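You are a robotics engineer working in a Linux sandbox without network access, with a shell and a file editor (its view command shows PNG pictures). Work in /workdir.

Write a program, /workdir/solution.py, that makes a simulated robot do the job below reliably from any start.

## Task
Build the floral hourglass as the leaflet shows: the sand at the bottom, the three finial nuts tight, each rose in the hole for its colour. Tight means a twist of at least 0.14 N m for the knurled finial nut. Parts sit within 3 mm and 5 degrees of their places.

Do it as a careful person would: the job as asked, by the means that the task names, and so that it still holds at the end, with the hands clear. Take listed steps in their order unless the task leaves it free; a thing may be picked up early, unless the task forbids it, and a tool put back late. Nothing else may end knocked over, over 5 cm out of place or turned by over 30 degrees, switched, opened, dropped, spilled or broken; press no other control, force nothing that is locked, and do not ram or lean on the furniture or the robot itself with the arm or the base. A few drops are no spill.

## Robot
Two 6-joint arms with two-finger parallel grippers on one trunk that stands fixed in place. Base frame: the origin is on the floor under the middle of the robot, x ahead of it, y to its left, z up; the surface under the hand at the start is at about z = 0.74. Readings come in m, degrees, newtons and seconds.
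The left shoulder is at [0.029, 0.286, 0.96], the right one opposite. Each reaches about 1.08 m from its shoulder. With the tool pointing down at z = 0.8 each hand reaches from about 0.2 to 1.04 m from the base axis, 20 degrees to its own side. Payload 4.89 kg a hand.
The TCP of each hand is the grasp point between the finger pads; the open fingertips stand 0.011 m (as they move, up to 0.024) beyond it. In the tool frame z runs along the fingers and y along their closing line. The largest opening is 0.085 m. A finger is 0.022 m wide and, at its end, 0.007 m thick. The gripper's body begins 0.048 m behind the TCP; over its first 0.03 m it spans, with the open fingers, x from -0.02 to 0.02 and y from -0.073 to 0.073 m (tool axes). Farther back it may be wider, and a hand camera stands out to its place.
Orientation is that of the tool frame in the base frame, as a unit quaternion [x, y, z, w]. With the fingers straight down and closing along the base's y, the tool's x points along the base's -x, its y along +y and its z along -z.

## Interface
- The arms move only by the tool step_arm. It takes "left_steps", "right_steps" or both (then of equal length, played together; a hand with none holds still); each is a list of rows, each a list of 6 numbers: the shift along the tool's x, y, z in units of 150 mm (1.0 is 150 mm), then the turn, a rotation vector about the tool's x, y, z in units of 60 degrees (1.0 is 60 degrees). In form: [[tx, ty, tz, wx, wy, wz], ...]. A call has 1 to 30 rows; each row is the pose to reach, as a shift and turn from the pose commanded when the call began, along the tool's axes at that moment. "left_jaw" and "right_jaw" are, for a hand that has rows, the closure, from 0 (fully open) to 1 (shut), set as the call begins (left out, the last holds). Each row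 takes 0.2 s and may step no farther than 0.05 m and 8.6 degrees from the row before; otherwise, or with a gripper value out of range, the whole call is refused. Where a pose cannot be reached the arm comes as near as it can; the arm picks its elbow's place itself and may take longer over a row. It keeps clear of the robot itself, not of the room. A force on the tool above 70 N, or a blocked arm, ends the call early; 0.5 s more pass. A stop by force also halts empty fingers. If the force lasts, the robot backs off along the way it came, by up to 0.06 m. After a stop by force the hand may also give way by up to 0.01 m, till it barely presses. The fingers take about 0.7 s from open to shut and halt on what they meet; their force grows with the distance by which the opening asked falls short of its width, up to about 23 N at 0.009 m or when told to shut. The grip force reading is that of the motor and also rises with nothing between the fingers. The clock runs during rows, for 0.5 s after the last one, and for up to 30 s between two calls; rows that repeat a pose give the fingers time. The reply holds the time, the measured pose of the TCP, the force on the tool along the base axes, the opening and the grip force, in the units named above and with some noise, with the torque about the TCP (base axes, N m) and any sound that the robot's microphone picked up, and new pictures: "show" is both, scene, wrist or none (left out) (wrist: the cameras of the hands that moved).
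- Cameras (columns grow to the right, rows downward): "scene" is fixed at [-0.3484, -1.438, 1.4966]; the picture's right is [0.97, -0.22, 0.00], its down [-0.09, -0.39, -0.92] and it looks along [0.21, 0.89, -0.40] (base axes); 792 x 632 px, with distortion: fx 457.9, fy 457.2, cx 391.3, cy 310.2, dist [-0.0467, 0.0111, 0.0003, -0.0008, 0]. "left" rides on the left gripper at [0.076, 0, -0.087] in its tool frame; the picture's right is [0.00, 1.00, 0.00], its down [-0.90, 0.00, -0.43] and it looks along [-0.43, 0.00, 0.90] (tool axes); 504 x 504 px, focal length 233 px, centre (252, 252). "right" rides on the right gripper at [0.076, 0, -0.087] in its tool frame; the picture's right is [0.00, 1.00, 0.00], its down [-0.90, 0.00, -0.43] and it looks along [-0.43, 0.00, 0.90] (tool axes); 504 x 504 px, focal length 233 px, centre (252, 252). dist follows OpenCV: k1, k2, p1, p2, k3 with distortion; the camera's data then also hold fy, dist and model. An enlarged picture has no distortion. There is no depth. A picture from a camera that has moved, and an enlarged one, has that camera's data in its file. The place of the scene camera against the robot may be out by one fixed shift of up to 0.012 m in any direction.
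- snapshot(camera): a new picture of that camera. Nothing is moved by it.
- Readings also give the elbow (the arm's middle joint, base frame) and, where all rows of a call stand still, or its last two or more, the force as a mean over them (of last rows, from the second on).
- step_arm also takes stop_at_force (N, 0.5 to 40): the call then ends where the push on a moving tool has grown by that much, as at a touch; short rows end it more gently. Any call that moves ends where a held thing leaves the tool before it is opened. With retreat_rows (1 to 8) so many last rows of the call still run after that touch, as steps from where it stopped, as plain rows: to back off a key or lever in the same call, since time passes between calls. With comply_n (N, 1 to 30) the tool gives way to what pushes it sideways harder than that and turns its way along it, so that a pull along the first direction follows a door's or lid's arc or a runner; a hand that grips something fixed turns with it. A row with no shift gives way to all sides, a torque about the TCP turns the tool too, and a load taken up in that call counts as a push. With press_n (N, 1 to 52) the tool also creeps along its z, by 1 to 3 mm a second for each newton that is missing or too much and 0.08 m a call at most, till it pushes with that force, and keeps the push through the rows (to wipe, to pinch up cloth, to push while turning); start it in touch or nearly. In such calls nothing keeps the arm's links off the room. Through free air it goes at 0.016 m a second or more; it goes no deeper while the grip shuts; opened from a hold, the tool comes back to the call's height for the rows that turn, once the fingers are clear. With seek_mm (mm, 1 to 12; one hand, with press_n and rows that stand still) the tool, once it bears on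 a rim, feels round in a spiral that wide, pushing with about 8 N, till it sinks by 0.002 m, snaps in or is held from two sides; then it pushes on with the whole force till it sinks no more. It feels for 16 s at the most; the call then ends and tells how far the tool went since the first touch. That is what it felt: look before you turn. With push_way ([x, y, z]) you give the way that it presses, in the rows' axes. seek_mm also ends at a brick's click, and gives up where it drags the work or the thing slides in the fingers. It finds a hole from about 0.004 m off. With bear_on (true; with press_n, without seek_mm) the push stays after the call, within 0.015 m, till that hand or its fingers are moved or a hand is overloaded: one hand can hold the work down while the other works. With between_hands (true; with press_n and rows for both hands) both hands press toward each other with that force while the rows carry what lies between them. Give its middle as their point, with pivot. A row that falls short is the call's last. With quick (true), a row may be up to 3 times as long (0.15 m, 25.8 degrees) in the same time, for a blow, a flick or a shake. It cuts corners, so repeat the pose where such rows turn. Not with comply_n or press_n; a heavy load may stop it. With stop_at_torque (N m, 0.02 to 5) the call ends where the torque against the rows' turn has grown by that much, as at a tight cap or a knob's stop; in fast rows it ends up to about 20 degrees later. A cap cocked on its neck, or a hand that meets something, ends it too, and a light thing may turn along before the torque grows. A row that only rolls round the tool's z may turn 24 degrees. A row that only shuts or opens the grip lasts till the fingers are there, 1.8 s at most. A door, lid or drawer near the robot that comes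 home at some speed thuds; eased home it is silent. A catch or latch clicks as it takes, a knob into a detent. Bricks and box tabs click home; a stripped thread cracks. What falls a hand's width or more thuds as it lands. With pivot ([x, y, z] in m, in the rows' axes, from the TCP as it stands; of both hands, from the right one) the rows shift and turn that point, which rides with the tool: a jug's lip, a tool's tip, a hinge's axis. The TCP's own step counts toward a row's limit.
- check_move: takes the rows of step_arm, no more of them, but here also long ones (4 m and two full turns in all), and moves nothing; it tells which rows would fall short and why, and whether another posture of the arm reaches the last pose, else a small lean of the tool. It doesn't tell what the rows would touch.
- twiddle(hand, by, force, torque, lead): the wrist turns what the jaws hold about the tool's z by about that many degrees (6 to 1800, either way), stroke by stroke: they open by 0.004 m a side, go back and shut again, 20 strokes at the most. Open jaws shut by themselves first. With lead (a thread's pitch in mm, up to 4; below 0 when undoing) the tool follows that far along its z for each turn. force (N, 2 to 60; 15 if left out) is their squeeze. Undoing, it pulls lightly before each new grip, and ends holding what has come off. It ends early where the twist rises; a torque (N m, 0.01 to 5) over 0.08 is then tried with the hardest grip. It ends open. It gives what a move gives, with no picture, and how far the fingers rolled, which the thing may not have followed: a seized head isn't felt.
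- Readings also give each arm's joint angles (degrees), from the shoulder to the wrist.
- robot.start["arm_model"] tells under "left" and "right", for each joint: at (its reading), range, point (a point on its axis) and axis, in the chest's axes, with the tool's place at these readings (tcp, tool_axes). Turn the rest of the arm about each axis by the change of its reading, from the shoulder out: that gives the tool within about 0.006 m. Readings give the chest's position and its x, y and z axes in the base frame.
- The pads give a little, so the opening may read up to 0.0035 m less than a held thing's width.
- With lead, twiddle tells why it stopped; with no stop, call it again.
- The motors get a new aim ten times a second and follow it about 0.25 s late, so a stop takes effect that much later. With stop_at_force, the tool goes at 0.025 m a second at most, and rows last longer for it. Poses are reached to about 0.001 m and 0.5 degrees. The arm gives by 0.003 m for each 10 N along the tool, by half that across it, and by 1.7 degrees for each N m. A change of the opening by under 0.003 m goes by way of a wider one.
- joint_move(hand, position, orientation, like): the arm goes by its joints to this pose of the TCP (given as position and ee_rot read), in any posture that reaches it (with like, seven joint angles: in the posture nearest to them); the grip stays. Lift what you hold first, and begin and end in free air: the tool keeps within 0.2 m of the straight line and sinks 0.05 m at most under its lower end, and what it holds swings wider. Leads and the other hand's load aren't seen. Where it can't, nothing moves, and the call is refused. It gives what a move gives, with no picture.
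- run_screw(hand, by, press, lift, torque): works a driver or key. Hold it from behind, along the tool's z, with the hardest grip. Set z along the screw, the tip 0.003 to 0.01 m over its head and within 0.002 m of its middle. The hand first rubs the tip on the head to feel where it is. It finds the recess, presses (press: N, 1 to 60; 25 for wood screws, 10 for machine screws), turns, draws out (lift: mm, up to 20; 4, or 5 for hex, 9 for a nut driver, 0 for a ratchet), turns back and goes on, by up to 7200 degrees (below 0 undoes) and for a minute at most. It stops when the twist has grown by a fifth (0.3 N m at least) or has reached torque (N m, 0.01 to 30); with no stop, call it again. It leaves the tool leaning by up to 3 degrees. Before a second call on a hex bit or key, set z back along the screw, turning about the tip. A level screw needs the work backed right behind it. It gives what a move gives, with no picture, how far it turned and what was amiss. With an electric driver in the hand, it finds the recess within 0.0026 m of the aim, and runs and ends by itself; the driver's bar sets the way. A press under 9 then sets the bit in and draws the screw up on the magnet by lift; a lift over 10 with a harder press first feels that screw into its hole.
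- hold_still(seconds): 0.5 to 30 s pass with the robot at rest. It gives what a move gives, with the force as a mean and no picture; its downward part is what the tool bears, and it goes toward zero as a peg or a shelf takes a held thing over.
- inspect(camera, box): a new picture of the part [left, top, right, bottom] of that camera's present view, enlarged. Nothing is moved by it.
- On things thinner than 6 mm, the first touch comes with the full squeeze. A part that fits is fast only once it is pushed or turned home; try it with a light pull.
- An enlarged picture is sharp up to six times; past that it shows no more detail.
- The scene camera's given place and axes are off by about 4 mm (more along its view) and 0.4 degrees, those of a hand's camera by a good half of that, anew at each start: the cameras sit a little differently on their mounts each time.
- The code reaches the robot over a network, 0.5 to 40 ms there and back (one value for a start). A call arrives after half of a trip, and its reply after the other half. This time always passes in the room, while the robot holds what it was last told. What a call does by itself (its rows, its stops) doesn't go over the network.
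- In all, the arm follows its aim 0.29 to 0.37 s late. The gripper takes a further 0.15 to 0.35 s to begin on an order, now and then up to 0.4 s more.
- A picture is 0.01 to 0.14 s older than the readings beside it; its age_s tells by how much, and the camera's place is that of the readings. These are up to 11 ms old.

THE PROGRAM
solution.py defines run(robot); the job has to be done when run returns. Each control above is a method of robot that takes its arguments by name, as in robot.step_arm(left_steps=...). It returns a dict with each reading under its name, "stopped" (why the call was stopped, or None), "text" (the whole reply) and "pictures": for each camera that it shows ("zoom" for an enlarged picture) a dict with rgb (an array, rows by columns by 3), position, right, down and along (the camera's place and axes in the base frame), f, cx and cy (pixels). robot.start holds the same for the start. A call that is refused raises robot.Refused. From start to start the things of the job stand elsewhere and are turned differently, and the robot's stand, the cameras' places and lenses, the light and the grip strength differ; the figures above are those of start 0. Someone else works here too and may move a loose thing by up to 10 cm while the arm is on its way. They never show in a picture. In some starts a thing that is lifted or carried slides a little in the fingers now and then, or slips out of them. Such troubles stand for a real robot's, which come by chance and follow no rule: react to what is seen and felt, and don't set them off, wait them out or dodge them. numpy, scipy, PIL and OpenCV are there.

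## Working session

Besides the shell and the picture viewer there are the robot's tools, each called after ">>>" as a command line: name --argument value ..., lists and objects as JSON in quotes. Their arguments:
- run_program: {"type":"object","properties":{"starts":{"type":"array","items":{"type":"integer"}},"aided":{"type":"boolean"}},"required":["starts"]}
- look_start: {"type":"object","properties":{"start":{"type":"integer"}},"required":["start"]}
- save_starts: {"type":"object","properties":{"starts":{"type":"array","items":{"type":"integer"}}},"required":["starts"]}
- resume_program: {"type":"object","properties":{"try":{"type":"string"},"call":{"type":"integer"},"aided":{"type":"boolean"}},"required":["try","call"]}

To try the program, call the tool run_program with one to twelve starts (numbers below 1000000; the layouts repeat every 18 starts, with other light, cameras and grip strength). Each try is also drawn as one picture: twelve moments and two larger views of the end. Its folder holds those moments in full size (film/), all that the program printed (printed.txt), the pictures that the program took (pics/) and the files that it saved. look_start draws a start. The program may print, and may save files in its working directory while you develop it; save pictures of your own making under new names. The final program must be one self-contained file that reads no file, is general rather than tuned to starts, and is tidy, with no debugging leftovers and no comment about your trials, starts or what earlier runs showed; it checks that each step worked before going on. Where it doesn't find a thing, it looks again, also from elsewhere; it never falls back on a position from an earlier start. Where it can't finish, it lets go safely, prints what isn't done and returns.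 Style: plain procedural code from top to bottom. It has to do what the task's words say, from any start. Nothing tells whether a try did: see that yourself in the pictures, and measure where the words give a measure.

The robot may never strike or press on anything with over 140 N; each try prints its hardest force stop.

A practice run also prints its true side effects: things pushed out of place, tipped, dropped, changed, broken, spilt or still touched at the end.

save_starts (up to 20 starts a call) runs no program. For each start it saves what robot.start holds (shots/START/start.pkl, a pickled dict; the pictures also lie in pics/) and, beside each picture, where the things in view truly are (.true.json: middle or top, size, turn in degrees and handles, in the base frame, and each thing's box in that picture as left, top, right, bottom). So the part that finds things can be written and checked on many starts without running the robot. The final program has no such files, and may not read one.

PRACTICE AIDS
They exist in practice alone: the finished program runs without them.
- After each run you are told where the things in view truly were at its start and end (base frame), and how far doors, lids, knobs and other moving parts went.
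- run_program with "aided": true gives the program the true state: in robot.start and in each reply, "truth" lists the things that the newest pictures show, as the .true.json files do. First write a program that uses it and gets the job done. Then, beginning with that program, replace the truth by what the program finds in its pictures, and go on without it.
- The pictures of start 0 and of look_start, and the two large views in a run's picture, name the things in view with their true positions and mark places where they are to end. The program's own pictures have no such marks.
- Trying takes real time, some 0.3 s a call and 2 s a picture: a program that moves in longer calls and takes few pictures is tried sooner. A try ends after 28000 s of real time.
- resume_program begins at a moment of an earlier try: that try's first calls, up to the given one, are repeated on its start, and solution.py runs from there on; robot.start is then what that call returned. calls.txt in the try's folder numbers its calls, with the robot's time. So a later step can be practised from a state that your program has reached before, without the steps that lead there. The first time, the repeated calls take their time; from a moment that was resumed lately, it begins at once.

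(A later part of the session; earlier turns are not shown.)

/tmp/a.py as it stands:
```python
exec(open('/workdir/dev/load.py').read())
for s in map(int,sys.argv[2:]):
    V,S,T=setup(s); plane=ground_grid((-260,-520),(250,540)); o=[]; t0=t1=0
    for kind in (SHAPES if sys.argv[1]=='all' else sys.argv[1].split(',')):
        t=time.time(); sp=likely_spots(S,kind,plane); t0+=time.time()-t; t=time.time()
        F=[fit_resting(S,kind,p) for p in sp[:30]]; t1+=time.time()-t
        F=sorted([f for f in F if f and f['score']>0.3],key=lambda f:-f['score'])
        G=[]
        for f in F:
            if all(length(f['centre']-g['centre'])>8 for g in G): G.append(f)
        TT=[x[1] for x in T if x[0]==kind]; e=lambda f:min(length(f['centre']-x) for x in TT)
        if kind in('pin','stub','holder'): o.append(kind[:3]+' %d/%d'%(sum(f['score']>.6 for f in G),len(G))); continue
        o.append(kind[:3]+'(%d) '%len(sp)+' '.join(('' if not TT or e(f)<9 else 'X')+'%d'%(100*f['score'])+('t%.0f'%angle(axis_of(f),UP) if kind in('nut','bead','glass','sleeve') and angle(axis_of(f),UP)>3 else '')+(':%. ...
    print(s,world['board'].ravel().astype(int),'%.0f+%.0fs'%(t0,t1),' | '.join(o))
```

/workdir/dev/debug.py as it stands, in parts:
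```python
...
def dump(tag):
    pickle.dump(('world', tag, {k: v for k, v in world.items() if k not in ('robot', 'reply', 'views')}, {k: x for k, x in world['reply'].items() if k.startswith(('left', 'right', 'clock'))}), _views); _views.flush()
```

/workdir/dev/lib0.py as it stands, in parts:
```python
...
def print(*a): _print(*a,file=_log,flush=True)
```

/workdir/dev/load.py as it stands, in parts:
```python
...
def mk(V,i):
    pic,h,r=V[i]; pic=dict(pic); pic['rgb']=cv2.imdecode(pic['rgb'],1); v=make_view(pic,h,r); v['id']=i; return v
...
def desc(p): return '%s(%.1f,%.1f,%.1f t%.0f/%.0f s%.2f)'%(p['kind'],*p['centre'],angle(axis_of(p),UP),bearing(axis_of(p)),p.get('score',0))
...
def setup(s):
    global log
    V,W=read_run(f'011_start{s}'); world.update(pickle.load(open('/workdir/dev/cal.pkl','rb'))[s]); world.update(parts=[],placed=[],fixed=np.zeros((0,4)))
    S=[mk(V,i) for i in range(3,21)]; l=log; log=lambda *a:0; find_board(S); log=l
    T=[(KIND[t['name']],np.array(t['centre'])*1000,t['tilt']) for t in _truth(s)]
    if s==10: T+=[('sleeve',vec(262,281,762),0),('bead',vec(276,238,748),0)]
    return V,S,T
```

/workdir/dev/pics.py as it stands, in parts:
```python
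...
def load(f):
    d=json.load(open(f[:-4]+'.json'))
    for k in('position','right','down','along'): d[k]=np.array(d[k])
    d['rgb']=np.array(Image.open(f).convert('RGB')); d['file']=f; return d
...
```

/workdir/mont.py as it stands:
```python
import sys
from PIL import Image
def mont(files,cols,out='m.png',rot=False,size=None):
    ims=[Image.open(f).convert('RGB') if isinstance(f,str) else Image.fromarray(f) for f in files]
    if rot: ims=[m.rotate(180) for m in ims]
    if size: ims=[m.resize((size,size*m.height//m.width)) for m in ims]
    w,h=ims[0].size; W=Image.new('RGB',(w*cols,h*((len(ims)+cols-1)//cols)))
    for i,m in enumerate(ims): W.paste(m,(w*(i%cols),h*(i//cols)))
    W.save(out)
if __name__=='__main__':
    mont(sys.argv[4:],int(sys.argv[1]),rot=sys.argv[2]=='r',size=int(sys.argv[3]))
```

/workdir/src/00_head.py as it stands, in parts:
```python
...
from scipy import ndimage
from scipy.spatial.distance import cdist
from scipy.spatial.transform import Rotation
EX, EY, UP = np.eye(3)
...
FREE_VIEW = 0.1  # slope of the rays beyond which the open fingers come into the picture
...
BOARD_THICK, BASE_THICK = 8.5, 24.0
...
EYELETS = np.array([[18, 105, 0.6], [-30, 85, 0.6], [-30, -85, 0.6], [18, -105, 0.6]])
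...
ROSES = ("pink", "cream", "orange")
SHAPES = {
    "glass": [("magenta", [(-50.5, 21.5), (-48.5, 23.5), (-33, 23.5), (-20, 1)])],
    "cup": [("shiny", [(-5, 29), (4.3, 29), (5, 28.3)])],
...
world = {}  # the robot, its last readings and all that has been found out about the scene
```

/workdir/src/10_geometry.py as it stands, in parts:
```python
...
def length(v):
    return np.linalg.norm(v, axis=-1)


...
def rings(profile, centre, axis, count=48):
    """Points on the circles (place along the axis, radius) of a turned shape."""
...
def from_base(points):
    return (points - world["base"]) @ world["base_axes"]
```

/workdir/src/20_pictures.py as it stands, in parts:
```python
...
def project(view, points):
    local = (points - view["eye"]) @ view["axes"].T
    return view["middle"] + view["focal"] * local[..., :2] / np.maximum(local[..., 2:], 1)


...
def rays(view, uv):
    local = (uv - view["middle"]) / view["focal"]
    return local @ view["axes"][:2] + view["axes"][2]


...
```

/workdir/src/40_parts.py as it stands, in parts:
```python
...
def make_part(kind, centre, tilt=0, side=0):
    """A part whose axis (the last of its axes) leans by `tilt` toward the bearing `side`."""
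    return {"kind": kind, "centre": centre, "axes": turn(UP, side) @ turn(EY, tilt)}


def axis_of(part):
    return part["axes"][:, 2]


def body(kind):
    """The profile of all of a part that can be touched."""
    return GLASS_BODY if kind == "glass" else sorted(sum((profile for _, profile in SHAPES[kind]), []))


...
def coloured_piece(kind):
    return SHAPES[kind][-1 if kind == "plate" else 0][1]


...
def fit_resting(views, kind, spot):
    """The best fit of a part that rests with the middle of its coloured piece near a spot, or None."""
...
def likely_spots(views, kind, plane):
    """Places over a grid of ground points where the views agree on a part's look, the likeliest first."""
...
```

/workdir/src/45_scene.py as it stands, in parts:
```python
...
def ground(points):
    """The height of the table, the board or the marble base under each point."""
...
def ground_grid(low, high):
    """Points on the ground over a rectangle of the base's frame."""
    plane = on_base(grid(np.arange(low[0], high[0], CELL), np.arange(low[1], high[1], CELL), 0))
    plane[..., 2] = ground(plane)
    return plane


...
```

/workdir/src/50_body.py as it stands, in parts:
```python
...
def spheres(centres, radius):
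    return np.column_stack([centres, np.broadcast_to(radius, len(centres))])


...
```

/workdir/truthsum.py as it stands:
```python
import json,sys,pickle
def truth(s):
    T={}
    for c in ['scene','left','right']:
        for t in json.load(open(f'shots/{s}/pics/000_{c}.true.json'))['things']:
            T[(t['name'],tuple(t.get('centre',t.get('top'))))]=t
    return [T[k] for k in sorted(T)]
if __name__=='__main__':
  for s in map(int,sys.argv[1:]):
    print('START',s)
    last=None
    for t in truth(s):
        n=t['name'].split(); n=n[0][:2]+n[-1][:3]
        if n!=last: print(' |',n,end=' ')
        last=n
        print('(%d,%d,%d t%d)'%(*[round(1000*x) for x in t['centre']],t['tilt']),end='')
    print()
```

```bash
cd /workdir; sed -i 's/\[(-50.5, 21.5), (-48.5, 23.5), (-33, 23.5), (-20, 1)\]/[(-50.5, 21.2), (-49, 22.8), (-31.2, 23.9), (-20, 1)]/' src/00_head.py; export OMP_NUM_THREADS=1 OPENBLAS_NUM_THREADS=1; sed -i "s/f\['score'\]>0.3/f['score']>0.42/" /tmp/a.py; K=glass,bead,nut,pink,cream,orange; python3 /tmp/a.py $K 0 1 2 4 5 7 > /tmp/o1 & python3 /tmp/a.py $K 8 9 10 11 13 16 > /tmp/o2; wait; cat /tmp/o1 /tmp/o2 | sed 's/\[.*\]//'
```

```text
0  5+14s gla(10) 90t59 | bea(6) 73 59 55 X48 X42 | nut(15) 81 79 79 44 | pin(4) 92 92 | cre(8) 87 66 | ora(2) 90
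1  4+13s gla(8) 91t48 | bea(7) 93 71 X47 46 | nut(11) 82 81 80 | pin(4) 93 89:2 | cre(10) 82:2 69 | ora(1) 82
2  4+11s gla(6) 92t42 | bea(6) 93 72 60 X46 | nut(12) 86 80 73t91 | pin(4) 91 91 | cre(7) 92 87 | ora(1) 89
4  4+13s gla(10) 82 | bea(7) 92 91 72 X47 X43 | nut(15) 83 73 67 43 | pin(5) 89 84:2 | cre(7) 92 92 | ora(1) 89
5  4+13s gla(9) 91t39 | bea(6) 92 66 65 X45 | nut(11) 81 76 72 | pin(6) 93 76 X43 | cre(10) 87 50 | ora(1) 90
7  4+14s gla(9) 81 | bea(6) 91 86 72 X49 X42 | nut(13) 88 84 83 | pin(5) 92:2 87 | cre(8) 93 86 | ora(1) 85
8  5+11s gla(8) 75 | bea(6) 94 90 67 X47 | nut(11) 83 80 79 | pin(3) 93:4 92 | cre(9) 92 91:2 | ora(1) 91
9  4+13s gla(5) 89t59 | bea(6) 89 88 87 X45 | nut(13) 79 67t121 64 | pin(4) 87 74 | cre(8) 90 88 | ora(1) 91
10  4+13s gla(15) 82 | bea(7) 91 53t91:3 52 X47 | nut(11) 82 X79 66 | pin(5) 91:2 90 | cre(6) 78 77 | ora(1) 94
11  4+12s gla(7) 91t54 | bea(6) 88 86 80 X46 | nut(14) 86 85 61t119 | pin(4) 92 92 | cre(8) 90 86 | ora(1) 91
13  4+11s gla(8) 91t51 | bea(6) 91 90 89 X45 | nut(12) 82 79 67 | pin(4) 93 89 X43 | cre(8) 93 92 | ora(1) 84
16  4+12s gla(7) 81 | bea(6) 90 90 59 X48 | nut(15) 72 72 62 43 42 | pin(3) 93 91 | cre(8) 93 93 | ora(1) 85
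```

```bash
cd /workdir; cat >> src/45_scene.py <<'E'


def raised_points(triple):
    """Points above the table on which three neighbouring views agree, by trying one height after another."""
    first, view, last = triple
    rows = int(view["middle"][1] + FREE_VIEW * view["focal"])
    way = rays(view, np.dstack(np.meshgrid(np.arange(view["image"].shape[1]), np.arange(rows))))
    way /= -way[..., 2:]
    details = []
    for each in triple:
        light = cv2.GaussianBlur(each["image"][..., 0], (0, 0), 0.6)
        details.append(np.tanh((light - cv2.GaussianBlur(light, (0, 0), 2)) / 0.1))
    own = details[1][:rows]
    table = world["base"][2] - BASE_THICK - BOARD_THICK
    drops = 1 / np.linspace(1 / (view["eye"][2] - table + 900), 1 / 140, 170)
    corners = way[[0, 0, -1, -1], [0, -1, -1, 0]]
    costs = np.zeros((len(drops), *own.shape), np.float32)
    for k, drop in enumerate(drops):
        points = view["eye"] + drop * corners
        for each, detail in ((first, details[0]), (last, details[2])):
            warp = cv2.getPerspectiveTransform(*(np.float32(project(v, points)) for v in (each, view)))
            seen = cv2.warpPerspective(detail[:rows], warp, own.shape[::-1], borderValue=2)
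            costs[k] += cv2.blur((seen - own) ** 2, (5, 5))
    best, least = costs.argmin(0), costs.min(0)
    for k in range(len(drops)):
        costs[k][np.abs(best - k) < 5] = np.inf
    energy = cv2.blur(own ** 2, (5, 5))
    sure = (energy > 0.02) & (least < 0.5 * energy) & (least < 0.45 * costs.min(0))
    points = view["eye"] + (way * drops[best][..., None])[sure]
    return points[points[:, 2] > table + 22]


def find_surroundings(triples):
    """Columns of spheres under all that is tall and large round the board."""
    points = np.vstack([raised_points(triple) for triple in triples])
    points = points[ground(points) < world["base"][2] - BASE_THICK - 1]
    known = np.vstack([part_spheres(part) for part in world["parts"]] + [np.zeros((1, 4))])
    points = points[cKDTree(known[:, :3]).query(points)[0] > 14]
    points = points[cKDTree(points).query_ball_point(points, 7, return_length=True) >= 10]
    cells, index = np.unique(np.round(points / 9).astype(int), axis=0, return_inverse=True)
    points = np.column_stack([ndimage.mean(points[:, k], index.ravel(), range(len(cells))) for k in range(3)])
    tree = cKDTree(points)
    groups = connected_components(tree.sparse_distance_matrix(tree, 22))[1]
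    points = points[np.bincount(groups)[groups] >= 25]
    below = np.vstack([points - drop * UP for drop in (15, 30, 45, 60)])
    below = below[np.unique(np.round(below / 15), axis=0, return_index=True)[1]]
    return spheres(np.vstack([points, below[below[:, 2] > ground(below)]]), 5)


def part_spheres(part):
    """Small spheres all over a part."""
    if part["kind"] in ("pin", "stub"):
        place, radius = body(part["kind"])[-1]
        return spheres(part["centre"] + np.outer(np.arange(place - 1.7, -place - 1, -3), UP), radius + 0.3)
    profile = np.array(body(part["kind"]), float)
    profile = np.vstack([profile[0] * (1, 0), profile, profile[-1] * (1, 0)])
    run = np.append(0, np.cumsum(length(np.diff(profile, axis=0))))
    spacing = 7 if profile[:, 1].max() > 22 else 4.5
    at = np.union1d(np.arange(0, run[-1], spacing), run if len(run) < 13 else run[[1, -2]])
    circles = zip(np.interp(at, run, profile[:, 0]), np.interp(at, run, profile[:, 1]))
    return spheres(np.vstack([rings([c], part["centre"], axis_of(part), int(6.3 * c[1] / spacing) + 1) for c in circles]), 0.3)


def overlap(a, b):
    """Whether two fits take up the same room."""
    for one, two in ((a, b), (b, a)):
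        middle = one["centre"] + np.mean(coloured_piece(one["kind"]), 0)[0] * axis_of(one)
        local = (middle - two["centre"]) @ two["axes"]
        place, radius = np.array(body(two["kind"])).T
        reach = radius.max() if two["kind"] == "plate" else np.interp(local[2], place, radius)
        if place[0] - 12 < local[2] < place[-1] + 5 and length(local[:2]) < reach + 1:
            return True
    return False


def spot_parts(views, kinds, low, high):
    """All fair fits of these kinds within a rectangle of the base's frame, the best first."""
    plane = ground_grid(low, high)
    fits = []
    for kind in kinds:
        for spot in likely_spots(views, kind, plane)[:2 * COUNTS[kind] + 5]:
            if not any(fit["score"] > 0.75 and overlap(make_part("stub", spot), fit) for fit in fits):
                fit = fit_resting(views, kind, spot)
                if fit and fit["score"] > (0.33 if kind in JOB_KINDS else 0.55):
                    fits.append(fit)
    return sorted(fits, key=lambda fit: -fit["score"] - (fit["kind"] not in ("pin", "stub")))


def take_stock(fits):
    """Add the best fits to the list of parts, as long as some of their kind are unaccounted for."""
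    for fit in fits:
        known = world["parts"] + world["placed"]
        in_tower = length(from_base(fit["centre"])[:2]) < 52 and not world["placed"]
        in_eyelet = cdist([from_base(fit["centre"])[:2]], EYELETS[:, :2]).min() < 4
        if sum(part["kind"] == fit["kind"] for part in known) < COUNTS[fit["kind"]] \
                and not in_tower and not in_eyelet and not any(overlap(fit, part) for part in known):
            world["parts"].append(fit)
            log("  found", desc(fit))  #D
E
python3 - <<'E'
s=open('/workdir/src/00_head.py').read()
s=s.replace('from scipy.spatial.distance','from scipy.sparse.csgraph import connected_components\nfrom scipy.spatial import cKDTree\nfrom scipy.spatial.distance')
s=s.replace('SHAPES = {','''COUNTS = {"plate": 1, "cup": 1, "pink": 2, "orange": 1, "glass": 1, "cream": 2, "sleeve": 6, "nut": 3, "bead": 3,
          "holder": 6, "pin": 12, "stub": 6}
JOB_KINDS = list(COUNTS)[:-3]
SHAPES = {''')
open('/workdir/src/00_head.py','w').write(s)
E
grep -h "^def desc" dev/load.py >> dev/debug.py
cat > /tmp/b.py <<'E'
exec(open('/workdir/dev/load.py').read())
out=[];WW={}
log=lambda *a:0
for s in map(int,sys.argv[2:]):
    V,S,T=setup(s); t=time.time(); take_stock(spot_parts(S,COUNTS,(-260,-540),(260,560))); t1=time.time()
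    c=find_surroundings([[mk(V,i+k) for i in (21,23,25)] for k in (0,1)]); world['fixed']=c
    print(s,'%.0f %.0f'%(t1-t,time.time()-t1),len(c),{k:sum(p['kind']==k for p in world['parts']) for k in COUNTS}.values(),'max err %.1f'%max(min([length(p['centre']-c) for p in world['parts'] if p['kind']==k]+[99]) for k,c,t in T))
    pickle.dump(dict(world),open(f'/workdir/dev/world{s}.pkl','wb'))
    im=np.zeros((280,560,3),np.uint8); A=np.vstack([c]+[part_spheres(p) for p in world['parts']]); A=A[np.argsort(A[:,2])]; q=from_base(A[:,:3])
    u=np.clip(np.int32((550-q[:,1])/2.5),0,558); v=np.clip(np.int32((450-q[:,0])/2.5),0,278); col=cv2.applyColorMap(np.uint8(np.clip(q[:,2]+33,0,255))[:,None],cv2.COLORMAP_TURBO)[:,0,::-1]
    for a in(0,1):
        for b in(0,1): im[v+a,u+b]=col
    out.append(np.hstack([im,cv2.resize(mk(V,24)['rgb'][279::-1,::-1],(400,280))]))
np.save(f'/tmp/o{sys.argv[1]}.npy',np.array(out))
E
export OMP_NUM_THREADS=1 OPENBLAS_NUM_THREADS=1; python3 /tmp/b.py 1 0 1 2 4 5 7 > /tmp/o1 & python3 /tmp/b.py 2 8 9 10 11 13 16 > /tmp/o2; wait; cat /tmp/o1 /tmp/o2; python3 -c "
import numpy as np
from mont import mont
mont(list(np.load('/tmp/o1.npy')[[0,1,4,5]])+list(np.load('/tmp/o2.npy')[:4]),2)"
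```

```text
0 22 1 4463 dict_values([1, 1, 2, 1, 1, 2, 6, 3, 3, 5, 7, 1]) max err 2.5
1 19 1 4674 dict_values([1, 1, 2, 1, 1, 2, 6, 3, 3, 5, 6, 1]) max err 2.3
2 21 2 5037 dict_values([1, 1, 2, 1, 1, 2, 6, 3, 3, 5, 6, 0]) max err 1.6
4 22 1 4998 dict_values([1, 1, 2, 1, 1, 2, 6, 3, 3, 5, 7, 1]) max err 2.5
5 21 1 4918 dict_values([1, 1, 2, 1, 1, 2, 6, 3, 3, 5, 7, 2]) max err 1.7
7 19 1 5195 dict_values([1, 1, 2, 1, 1, 2, 6, 3, 3, 5, 7, 1]) max err 2.1
8 22 1 4818 dict_values([1, 1, 2, 1, 1, 2, 6, 3, 3, 5, 6, 3]) max err 3.5
9 22 1 5346 dict_values([1, 1, 2, 1, 1, 2, 6, 3, 3, 5, 5, 1]) max err 1.9
10 20 2 5186 dict_values([1, 1, 2, 1, 1, 2, 6, 3, 3, 5, 7, 1]) max err 2.9
11 21 1 5099 dict_values([1, 1, 2, 1, 1, 2, 6, 3, 3, 5, 7, 1]) max err 1.7
13 20 1 4966 dict_values([1, 1, 2, 1, 1, 2, 6, 3, 3, 5, 8, 0]) max err 1.5
16 18 1 4795 dict_values([1, 1, 2, 1, 1, 2, 6, 3, 3, 5, 7, 1]) max err 2.3
```

View /workdir/m.png

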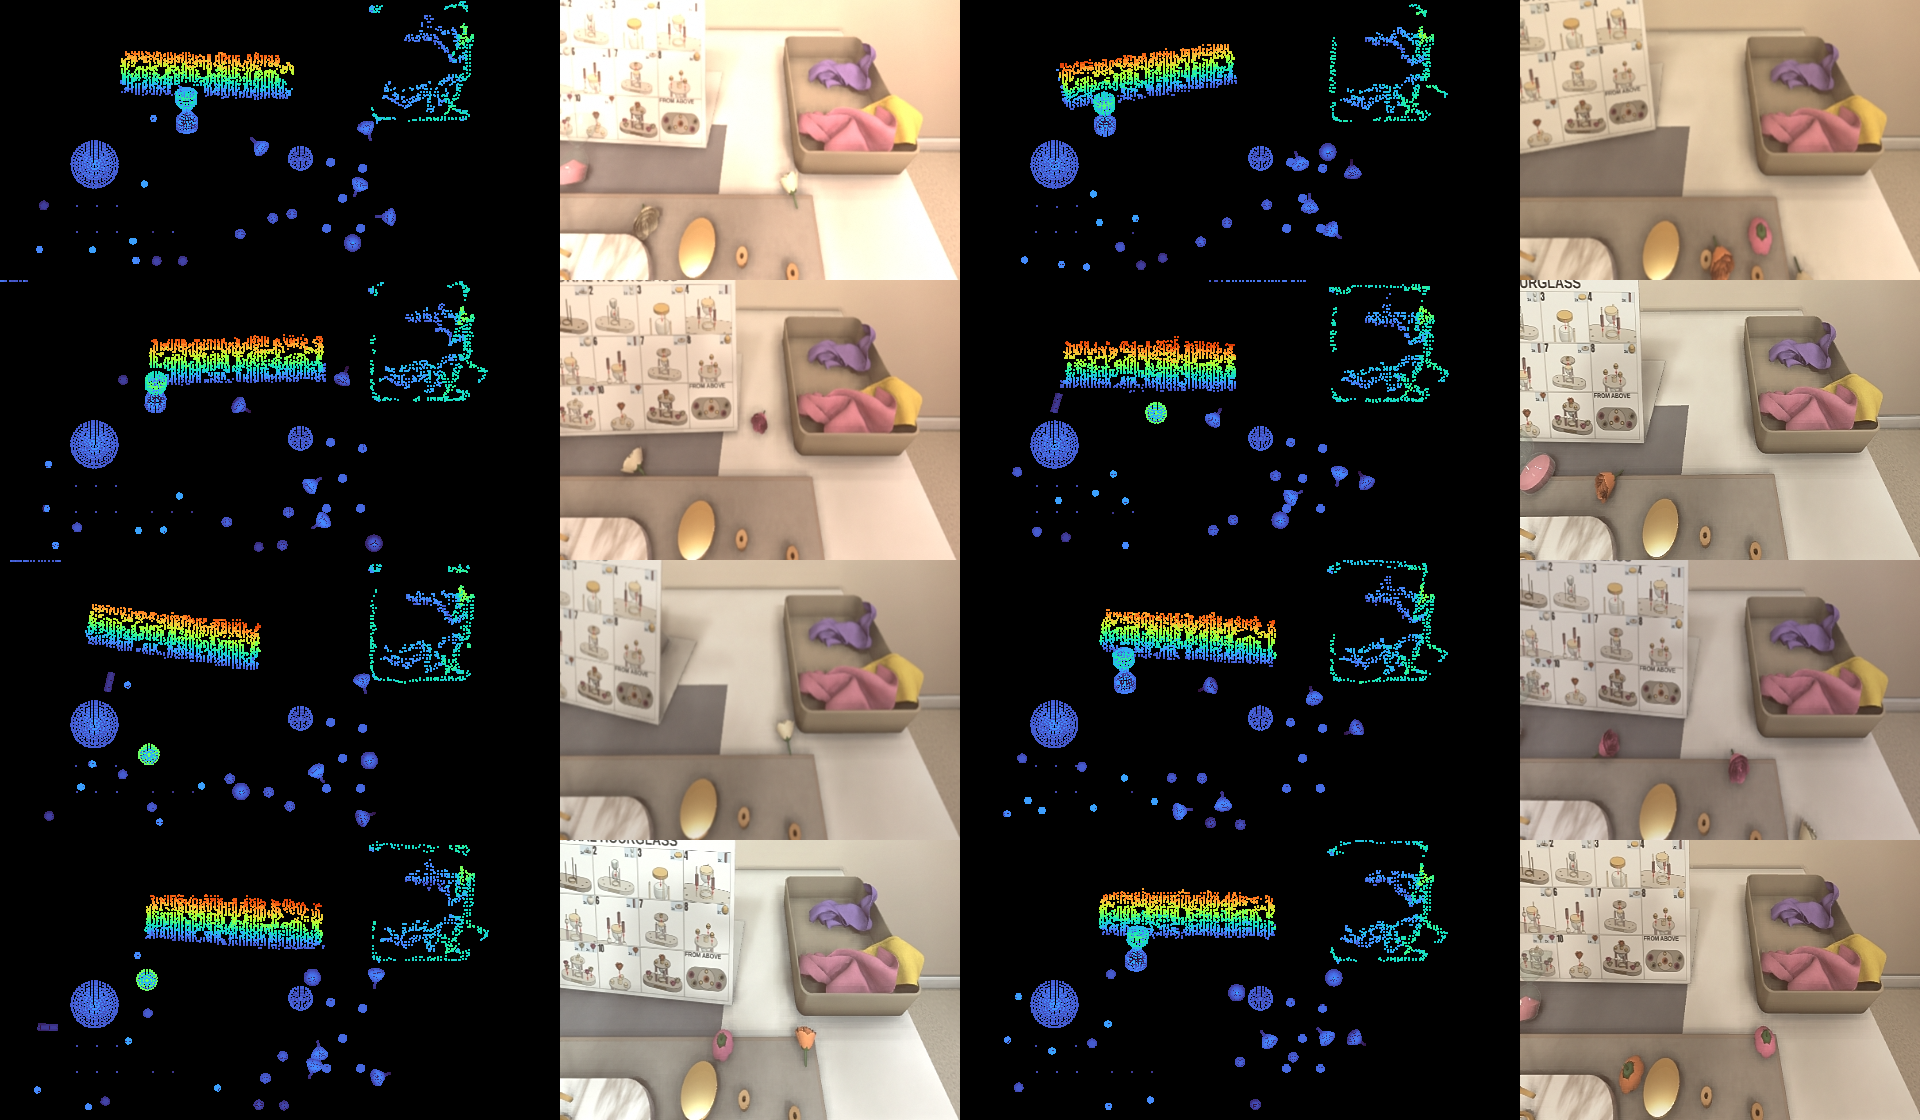

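```bash
cd /workdir; ls; ls src dev; wc -l src/*.py; cat src/00_head.py src/10_geometry.py
```

```text
build.py
dev
m.png
m0.png
m1.png
mont.py
pics
runs
shots
solution.py
src
start0
truthsum.py
dev:
cal.pkl
debug.py
lib0.py
load.py
pics.py
world0.pkl
world1.pkl
world10.pkl
world11.pkl
world13.pkl
world16.pkl
world2.pkl
world4.pkl
world5.pkl
world7.pkl
world8.pkl
world9.pkl
x_cal.py
x_scan.py

src:
00_head.py
10_geometry.py
20_pictures.py
30_base.py
40_parts.py
45_scene.py
50_body.py
60_motion.py
70_survey.py
   97 src/00_head.py
   83 src/10_geometry.py
  135 src/20_pictures.py
   94 src/30_base.py
  193 src/40_parts.py
  129 src/45_scene.py
   82 src/50_body.py
  132 src/60_motion.py
   63 src/70_survey.py
 1008 total
"""Build the floral hourglass. Lengths are in mm, angles in degrees, forces in N."""
import itertools

import cv2
import numpy as np
from scipy import ndimage
from scipy.sparse.csgraph import connected_components
from scipy.spatial import cKDTree
from scipy.spatial.distance import cdist
from scipy.spatial.transform import Rotation

EX, EY, UP = np.eye(3)
CUBE = np.array(list(itertools.product((0, 1), repeat=3)))

# The robot.
HANDS = ("left", "right")
UPPER_ARM, FOREARM, WRIST_OFFSET, WRIST_LINK, WRIST_TO_TCP, ARM_RADIUS = 425.0, 392.0, 133.5, 100.0, 242.0, 56.0
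ROLL_LIMIT = 168.0  # of the last joint
SIDE_LIMIT = 520.0  # the arms' joints stay this near the robot's middle plane
OPEN = 85.0
FINGER_BOXES = 10
CAMERA_AT = np.array([76.0, 0, -87])
CAMERA_AXES = np.array([[0, 1, 0], [-0.903, 0, -0.43], [-0.43, 0, 0.903]])
FOCAL = 233.0
SURVEY_BOX = (112, 0, 392, 280)
FREE_VIEW = 0.1  # slope of the rays beyond which the open fingers come into the picture

# The marble base, in its own frame.
TABLE_Z = 740.0
CELL = 1.5  # of the maps of the table
BOARD_THICK, BASE_THICK = 8.5, 24.0
BASE_STRAIGHT, BASE_RADIUS = 75.0, 64.8
ROD_RADIUS, ROD_TOP = 2.3, 120.0
RODS = 44.0 * np.array([[1, 0, 0], [-0.5, 0.75 ** 0.5, 0], [-0.5, -0.75 ** 0.5, 0]])
EYELETS = np.array([[18, 105, 0.6], [-30, 85, 0.6], [-30, -85, 0.6], [18, -105, 0.6]])
EYELET_HOLE = 2.45

# The parts, as turned shapes: pieces of one colour, each a list of (place along the axis, radius).
STEM = [(-24.5, 0.6), (-22.5, 1.8), (-6, 1.8)]
BLOOM = [(-4, 6.5), (3, 12), (10, 16.5), (16, 19.5), (19, 17.5), (24, 6)]
ROSES = ("pink", "cream", "orange")
COUNTS = {"plate": 1, "cup": 1, "pink": 2, "orange": 1, "glass": 1, "cream": 2, "sleeve": 6, "nut": 3, "bead": 3,
          "holder": 6, "pin": 12, "stub": 6}
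JOB_KINDS = list(COUNTS)[:-3]
SHAPES = {
    "glass": [("magenta", [(-50.5, 21.2), (-49, 22.8), (-31.2, 23.9), (-20, 1)])],
    "cup": [("shiny", [(-5, 29), (4.3, 29), (5, 28.3)])],
    "sleeve": [("magenta", [(-22.5, 6.8), (22.5, 6.8)])],
    "bead": [("white", [(s, (10.3 ** 2 - s * s) ** 0.5) for s in np.linspace(-8.4, 8.4, 11)])],
    "plate": [("white", [(-14, 57), (-13, 58), (-9, 58), (-8, 57)]), ("shiny", [(-8, 12), (13, 12), (14, 11)])],
    "nut": [("shiny", [(-11, 7), (-7, 10.9), (1.2, 10.9), (7.1, 6.4), (11.2, 0.5)])],
    "holder": [("warm", [(-11.5, 9), (10.5, 9), (11.5, 8)])],
    "pin": [("warm", [(-6.5, 2.2), (6.5, 2.2)])],
    "stub": [("warm", [(-2, 2.0), (2, 2.0)])],
    **{rose: [(rose, BLOOM), ("stem", STEM)] for rose in ROSES},
}
# Circles on a part: (place, radius, colour within, cosine of the view to the axis beyond which it shows).
MARKS = {
    "sleeve": [(22.1, 3.1, "dark", 0.55), (-22.1, 3.1, "dark", -0.55)],
    "bead": [(8.0, 3.1, "dark", 0.5), (-8.0, 3.1, "dark", -0.5)],
    "plate": [(13.2, 2.3, "dark", 0.7)],
    "nut": [(2.3, 8.9, "warm", 0.9), (-10.6, 2.2, "dark", -0.6)],
    "holder": [(11.0, 2.7, "dark", 0.55)],
    **dict.fromkeys(ROSES, [(-3, 8, "calyx", -0.6)]),
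}
PLATE_TOP, PLATE_HOLE = -8.0, 3.3
GLASS_BODY = [(-52, 23), (-50, 25), (-25, 25), (0, 6), (25, 25), (50, 25), (52, 23)]
RESTING_TILTS = {"glass": (0, 42, 58, 90, 180), "sleeve": (0, 90), "bead": (0, 90), "nut": (0, 90, 128),
                 **dict.fromkeys(ROSES, (65, 180, 50, 80))}
SPOT_HEIGHTS = {"glass": (18, 90), "cup": (10, 19), "sleeve": (7, 24), "bead": (9, 16), "plate": (18, 30),
                "pin": (7,), "stub": (3,)}
STANDS = {"cup": 10, "plate": 12}  # these may rest on a stand of that height
ROUGHNESS = {"calyx": 1.5, **dict.fromkeys(ROSES, 2.0)}  # how far such an edge strays from the turned shape
REVERSIBLE = ("sleeve", "bead")

# Colours, from lightness, magenta and warmth (logarithmic, against the board).
# The first rise by one or more across an edge; those named after a part are one on it and zero elsewhere.
OPPONENT = np.float32([[1 / 3, 1, 1], [1 / 3, -2, 0], [1 / 3, 1, -1]])
COLOURS = {
    "light": lambda l, m, w: l / 0.2,
    "dark": lambda l, m, w: -l / 0.3,
    "warm": lambda l, m, w: (w - m) / 0.2,
    "shiny": lambda l, m, w: l / 0.3 + (w - m) / 0.25,
    "white": lambda l, m, w: l / 0.12 + m / 0.06 - w / 0.1,
    "magenta": lambda l, m, w: np.minimum(m, 0.3) / 0.12,
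    **dict.fromkeys(("stem", "calyx"), lambda l, m, w: ramp(m + 0.3 * w, -0.08, -0.18) * ramp(w, -0.15, -0.08)),
    "pink": lambda l, m, w: ramp(m, 0.25, 0.42),
    "orange": lambda l, m, w: ramp(w + m, 0.3, 0.45) * ramp(m, 0.35, 0.25) * ramp(w, 0.25, 0.35),
    "cream": lambda l, m, w: ramp(m, -0.018, -0.05) * ramp(m, -0.26, -0.18) * ramp(w, 0.26, 0.19) * ramp(w, -0.12, -0.05),
    "glass": lambda l, m, w: ramp(m, 0.1, 0.16) * ramp(m, 0.5, 0.42) * ramp(w, 0.35, 0.25),
    "sleeve": lambda l, m, w: ramp(m, 0.05, 0.11) * ramp(m, 0.4, 0.32) * ramp(w, 0.42, 0.34),
    "bead": lambda l, m, w: ramp(np.abs(m), 0.1, 0.06) * ramp(w, 0.04, -0.03),
    **dict.fromkeys(("cup", "plate", "nut"), lambda l, m, w: ramp(w - m, 0.14, 0.3) * ramp(m + 0.14 * w, 0, -0.035)),
    **dict.fromkeys(("holder", "pin", "stub"), lambda l, m, w: ramp(w, 0.1, 0.18) * ramp(np.abs(m + 0.02), 0.1, 0.06)),
}

world = {}  # the robot, its last readings and all that has been found out about the scene
# ---------------------------------------------------------------- geometry

def vec(*values):
    return np.array(values, float)


def unit(v):
    return v / np.maximum(np.linalg.norm(v, axis=-1, keepdims=True), 1e-9)


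def length(v):
    return np.linalg.norm(v, axis=-1)


def heading(degrees):
    """Level unit vector(s) at that angle from the base frame's x."""
    a = np.radians(degrees)
    return np.stack([np.cos(a), np.sin(a), 0 * a], -1)


def bearing(v):
    return np.degrees(np.arctan2(v[1], v[0]))


def turn(axis, degrees):
    return cv2.Rodrigues(unit(axis) * np.radians(degrees))[0]


def turn_by(rotation_vector):
    return cv2.Rodrigues(np.asarray(rotation_vector, float))[0]


def angle(a, b):
    return np.degrees(np.arccos(np.clip(unit(a) @ unit(b), -1, 1)))


def swing(a, b):
    """The shortest rotation that takes direction a to direction b."""
    normal = np.cross(a, b)
    return turn(normal if length(normal) > 1e-8 else across(a)[0], angle(a, b))


def across(axis):
    """Two unit vectors square to the axis and to each other."""
    first = EX if abs(axis[0]) < 0.8 else EY
    first = unit(first - axis * (first @ axis))
    return first, np.cross(axis, first)


def wrap(degrees):
    return (degrees + 180) % 360 - 180


def rings(profile, centre, axis, count=48):
    """Points on the circles (place along the axis, radius) of a turned shape."""
    first, second = across(axis)
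    a = np.arange(count) * 2 * np.pi / count
    spokes = np.outer(np.cos(a), first) + np.outer(np.sin(a), second)
    place, radius = np.asarray(profile, float).T[:, :, None, None]
    return (centre + place * axis + radius * spokes).reshape(-1, 3)


def grid(xs, ys, z):
    x, y = np.meshgrid(xs, ys, indexing="ij")
    return np.stack([x, y, np.full(x.shape, z)], -1).astype(float)


def stadium(count):
    """Points and outward normals of the marble base's outline, in its own frame."""
    straight, arc = 2 * BASE_STRAIGHT, np.pi * BASE_RADIUS
    run = (np.arange(count // 2) + 0.5) * (straight + arc) / (count // 2)
    normals = heading(np.degrees(np.maximum(run - straight, 0) / BASE_RADIUS))
    points = BASE_RADIUS * normals + np.outer(np.minimum(run, straight) - BASE_STRAIGHT, EY)
    return np.vstack([points, -points]), np.vstack([normals, -normals])


def on_base(points):
    """From the marble base's frame (origin in the middle of its top) to the robot's."""
    return world["base"] + np.asarray(points, float) @ world["base_axes"].T


def from_base(points):
    return (points - world["base"]) @ world["base_axes"]
```

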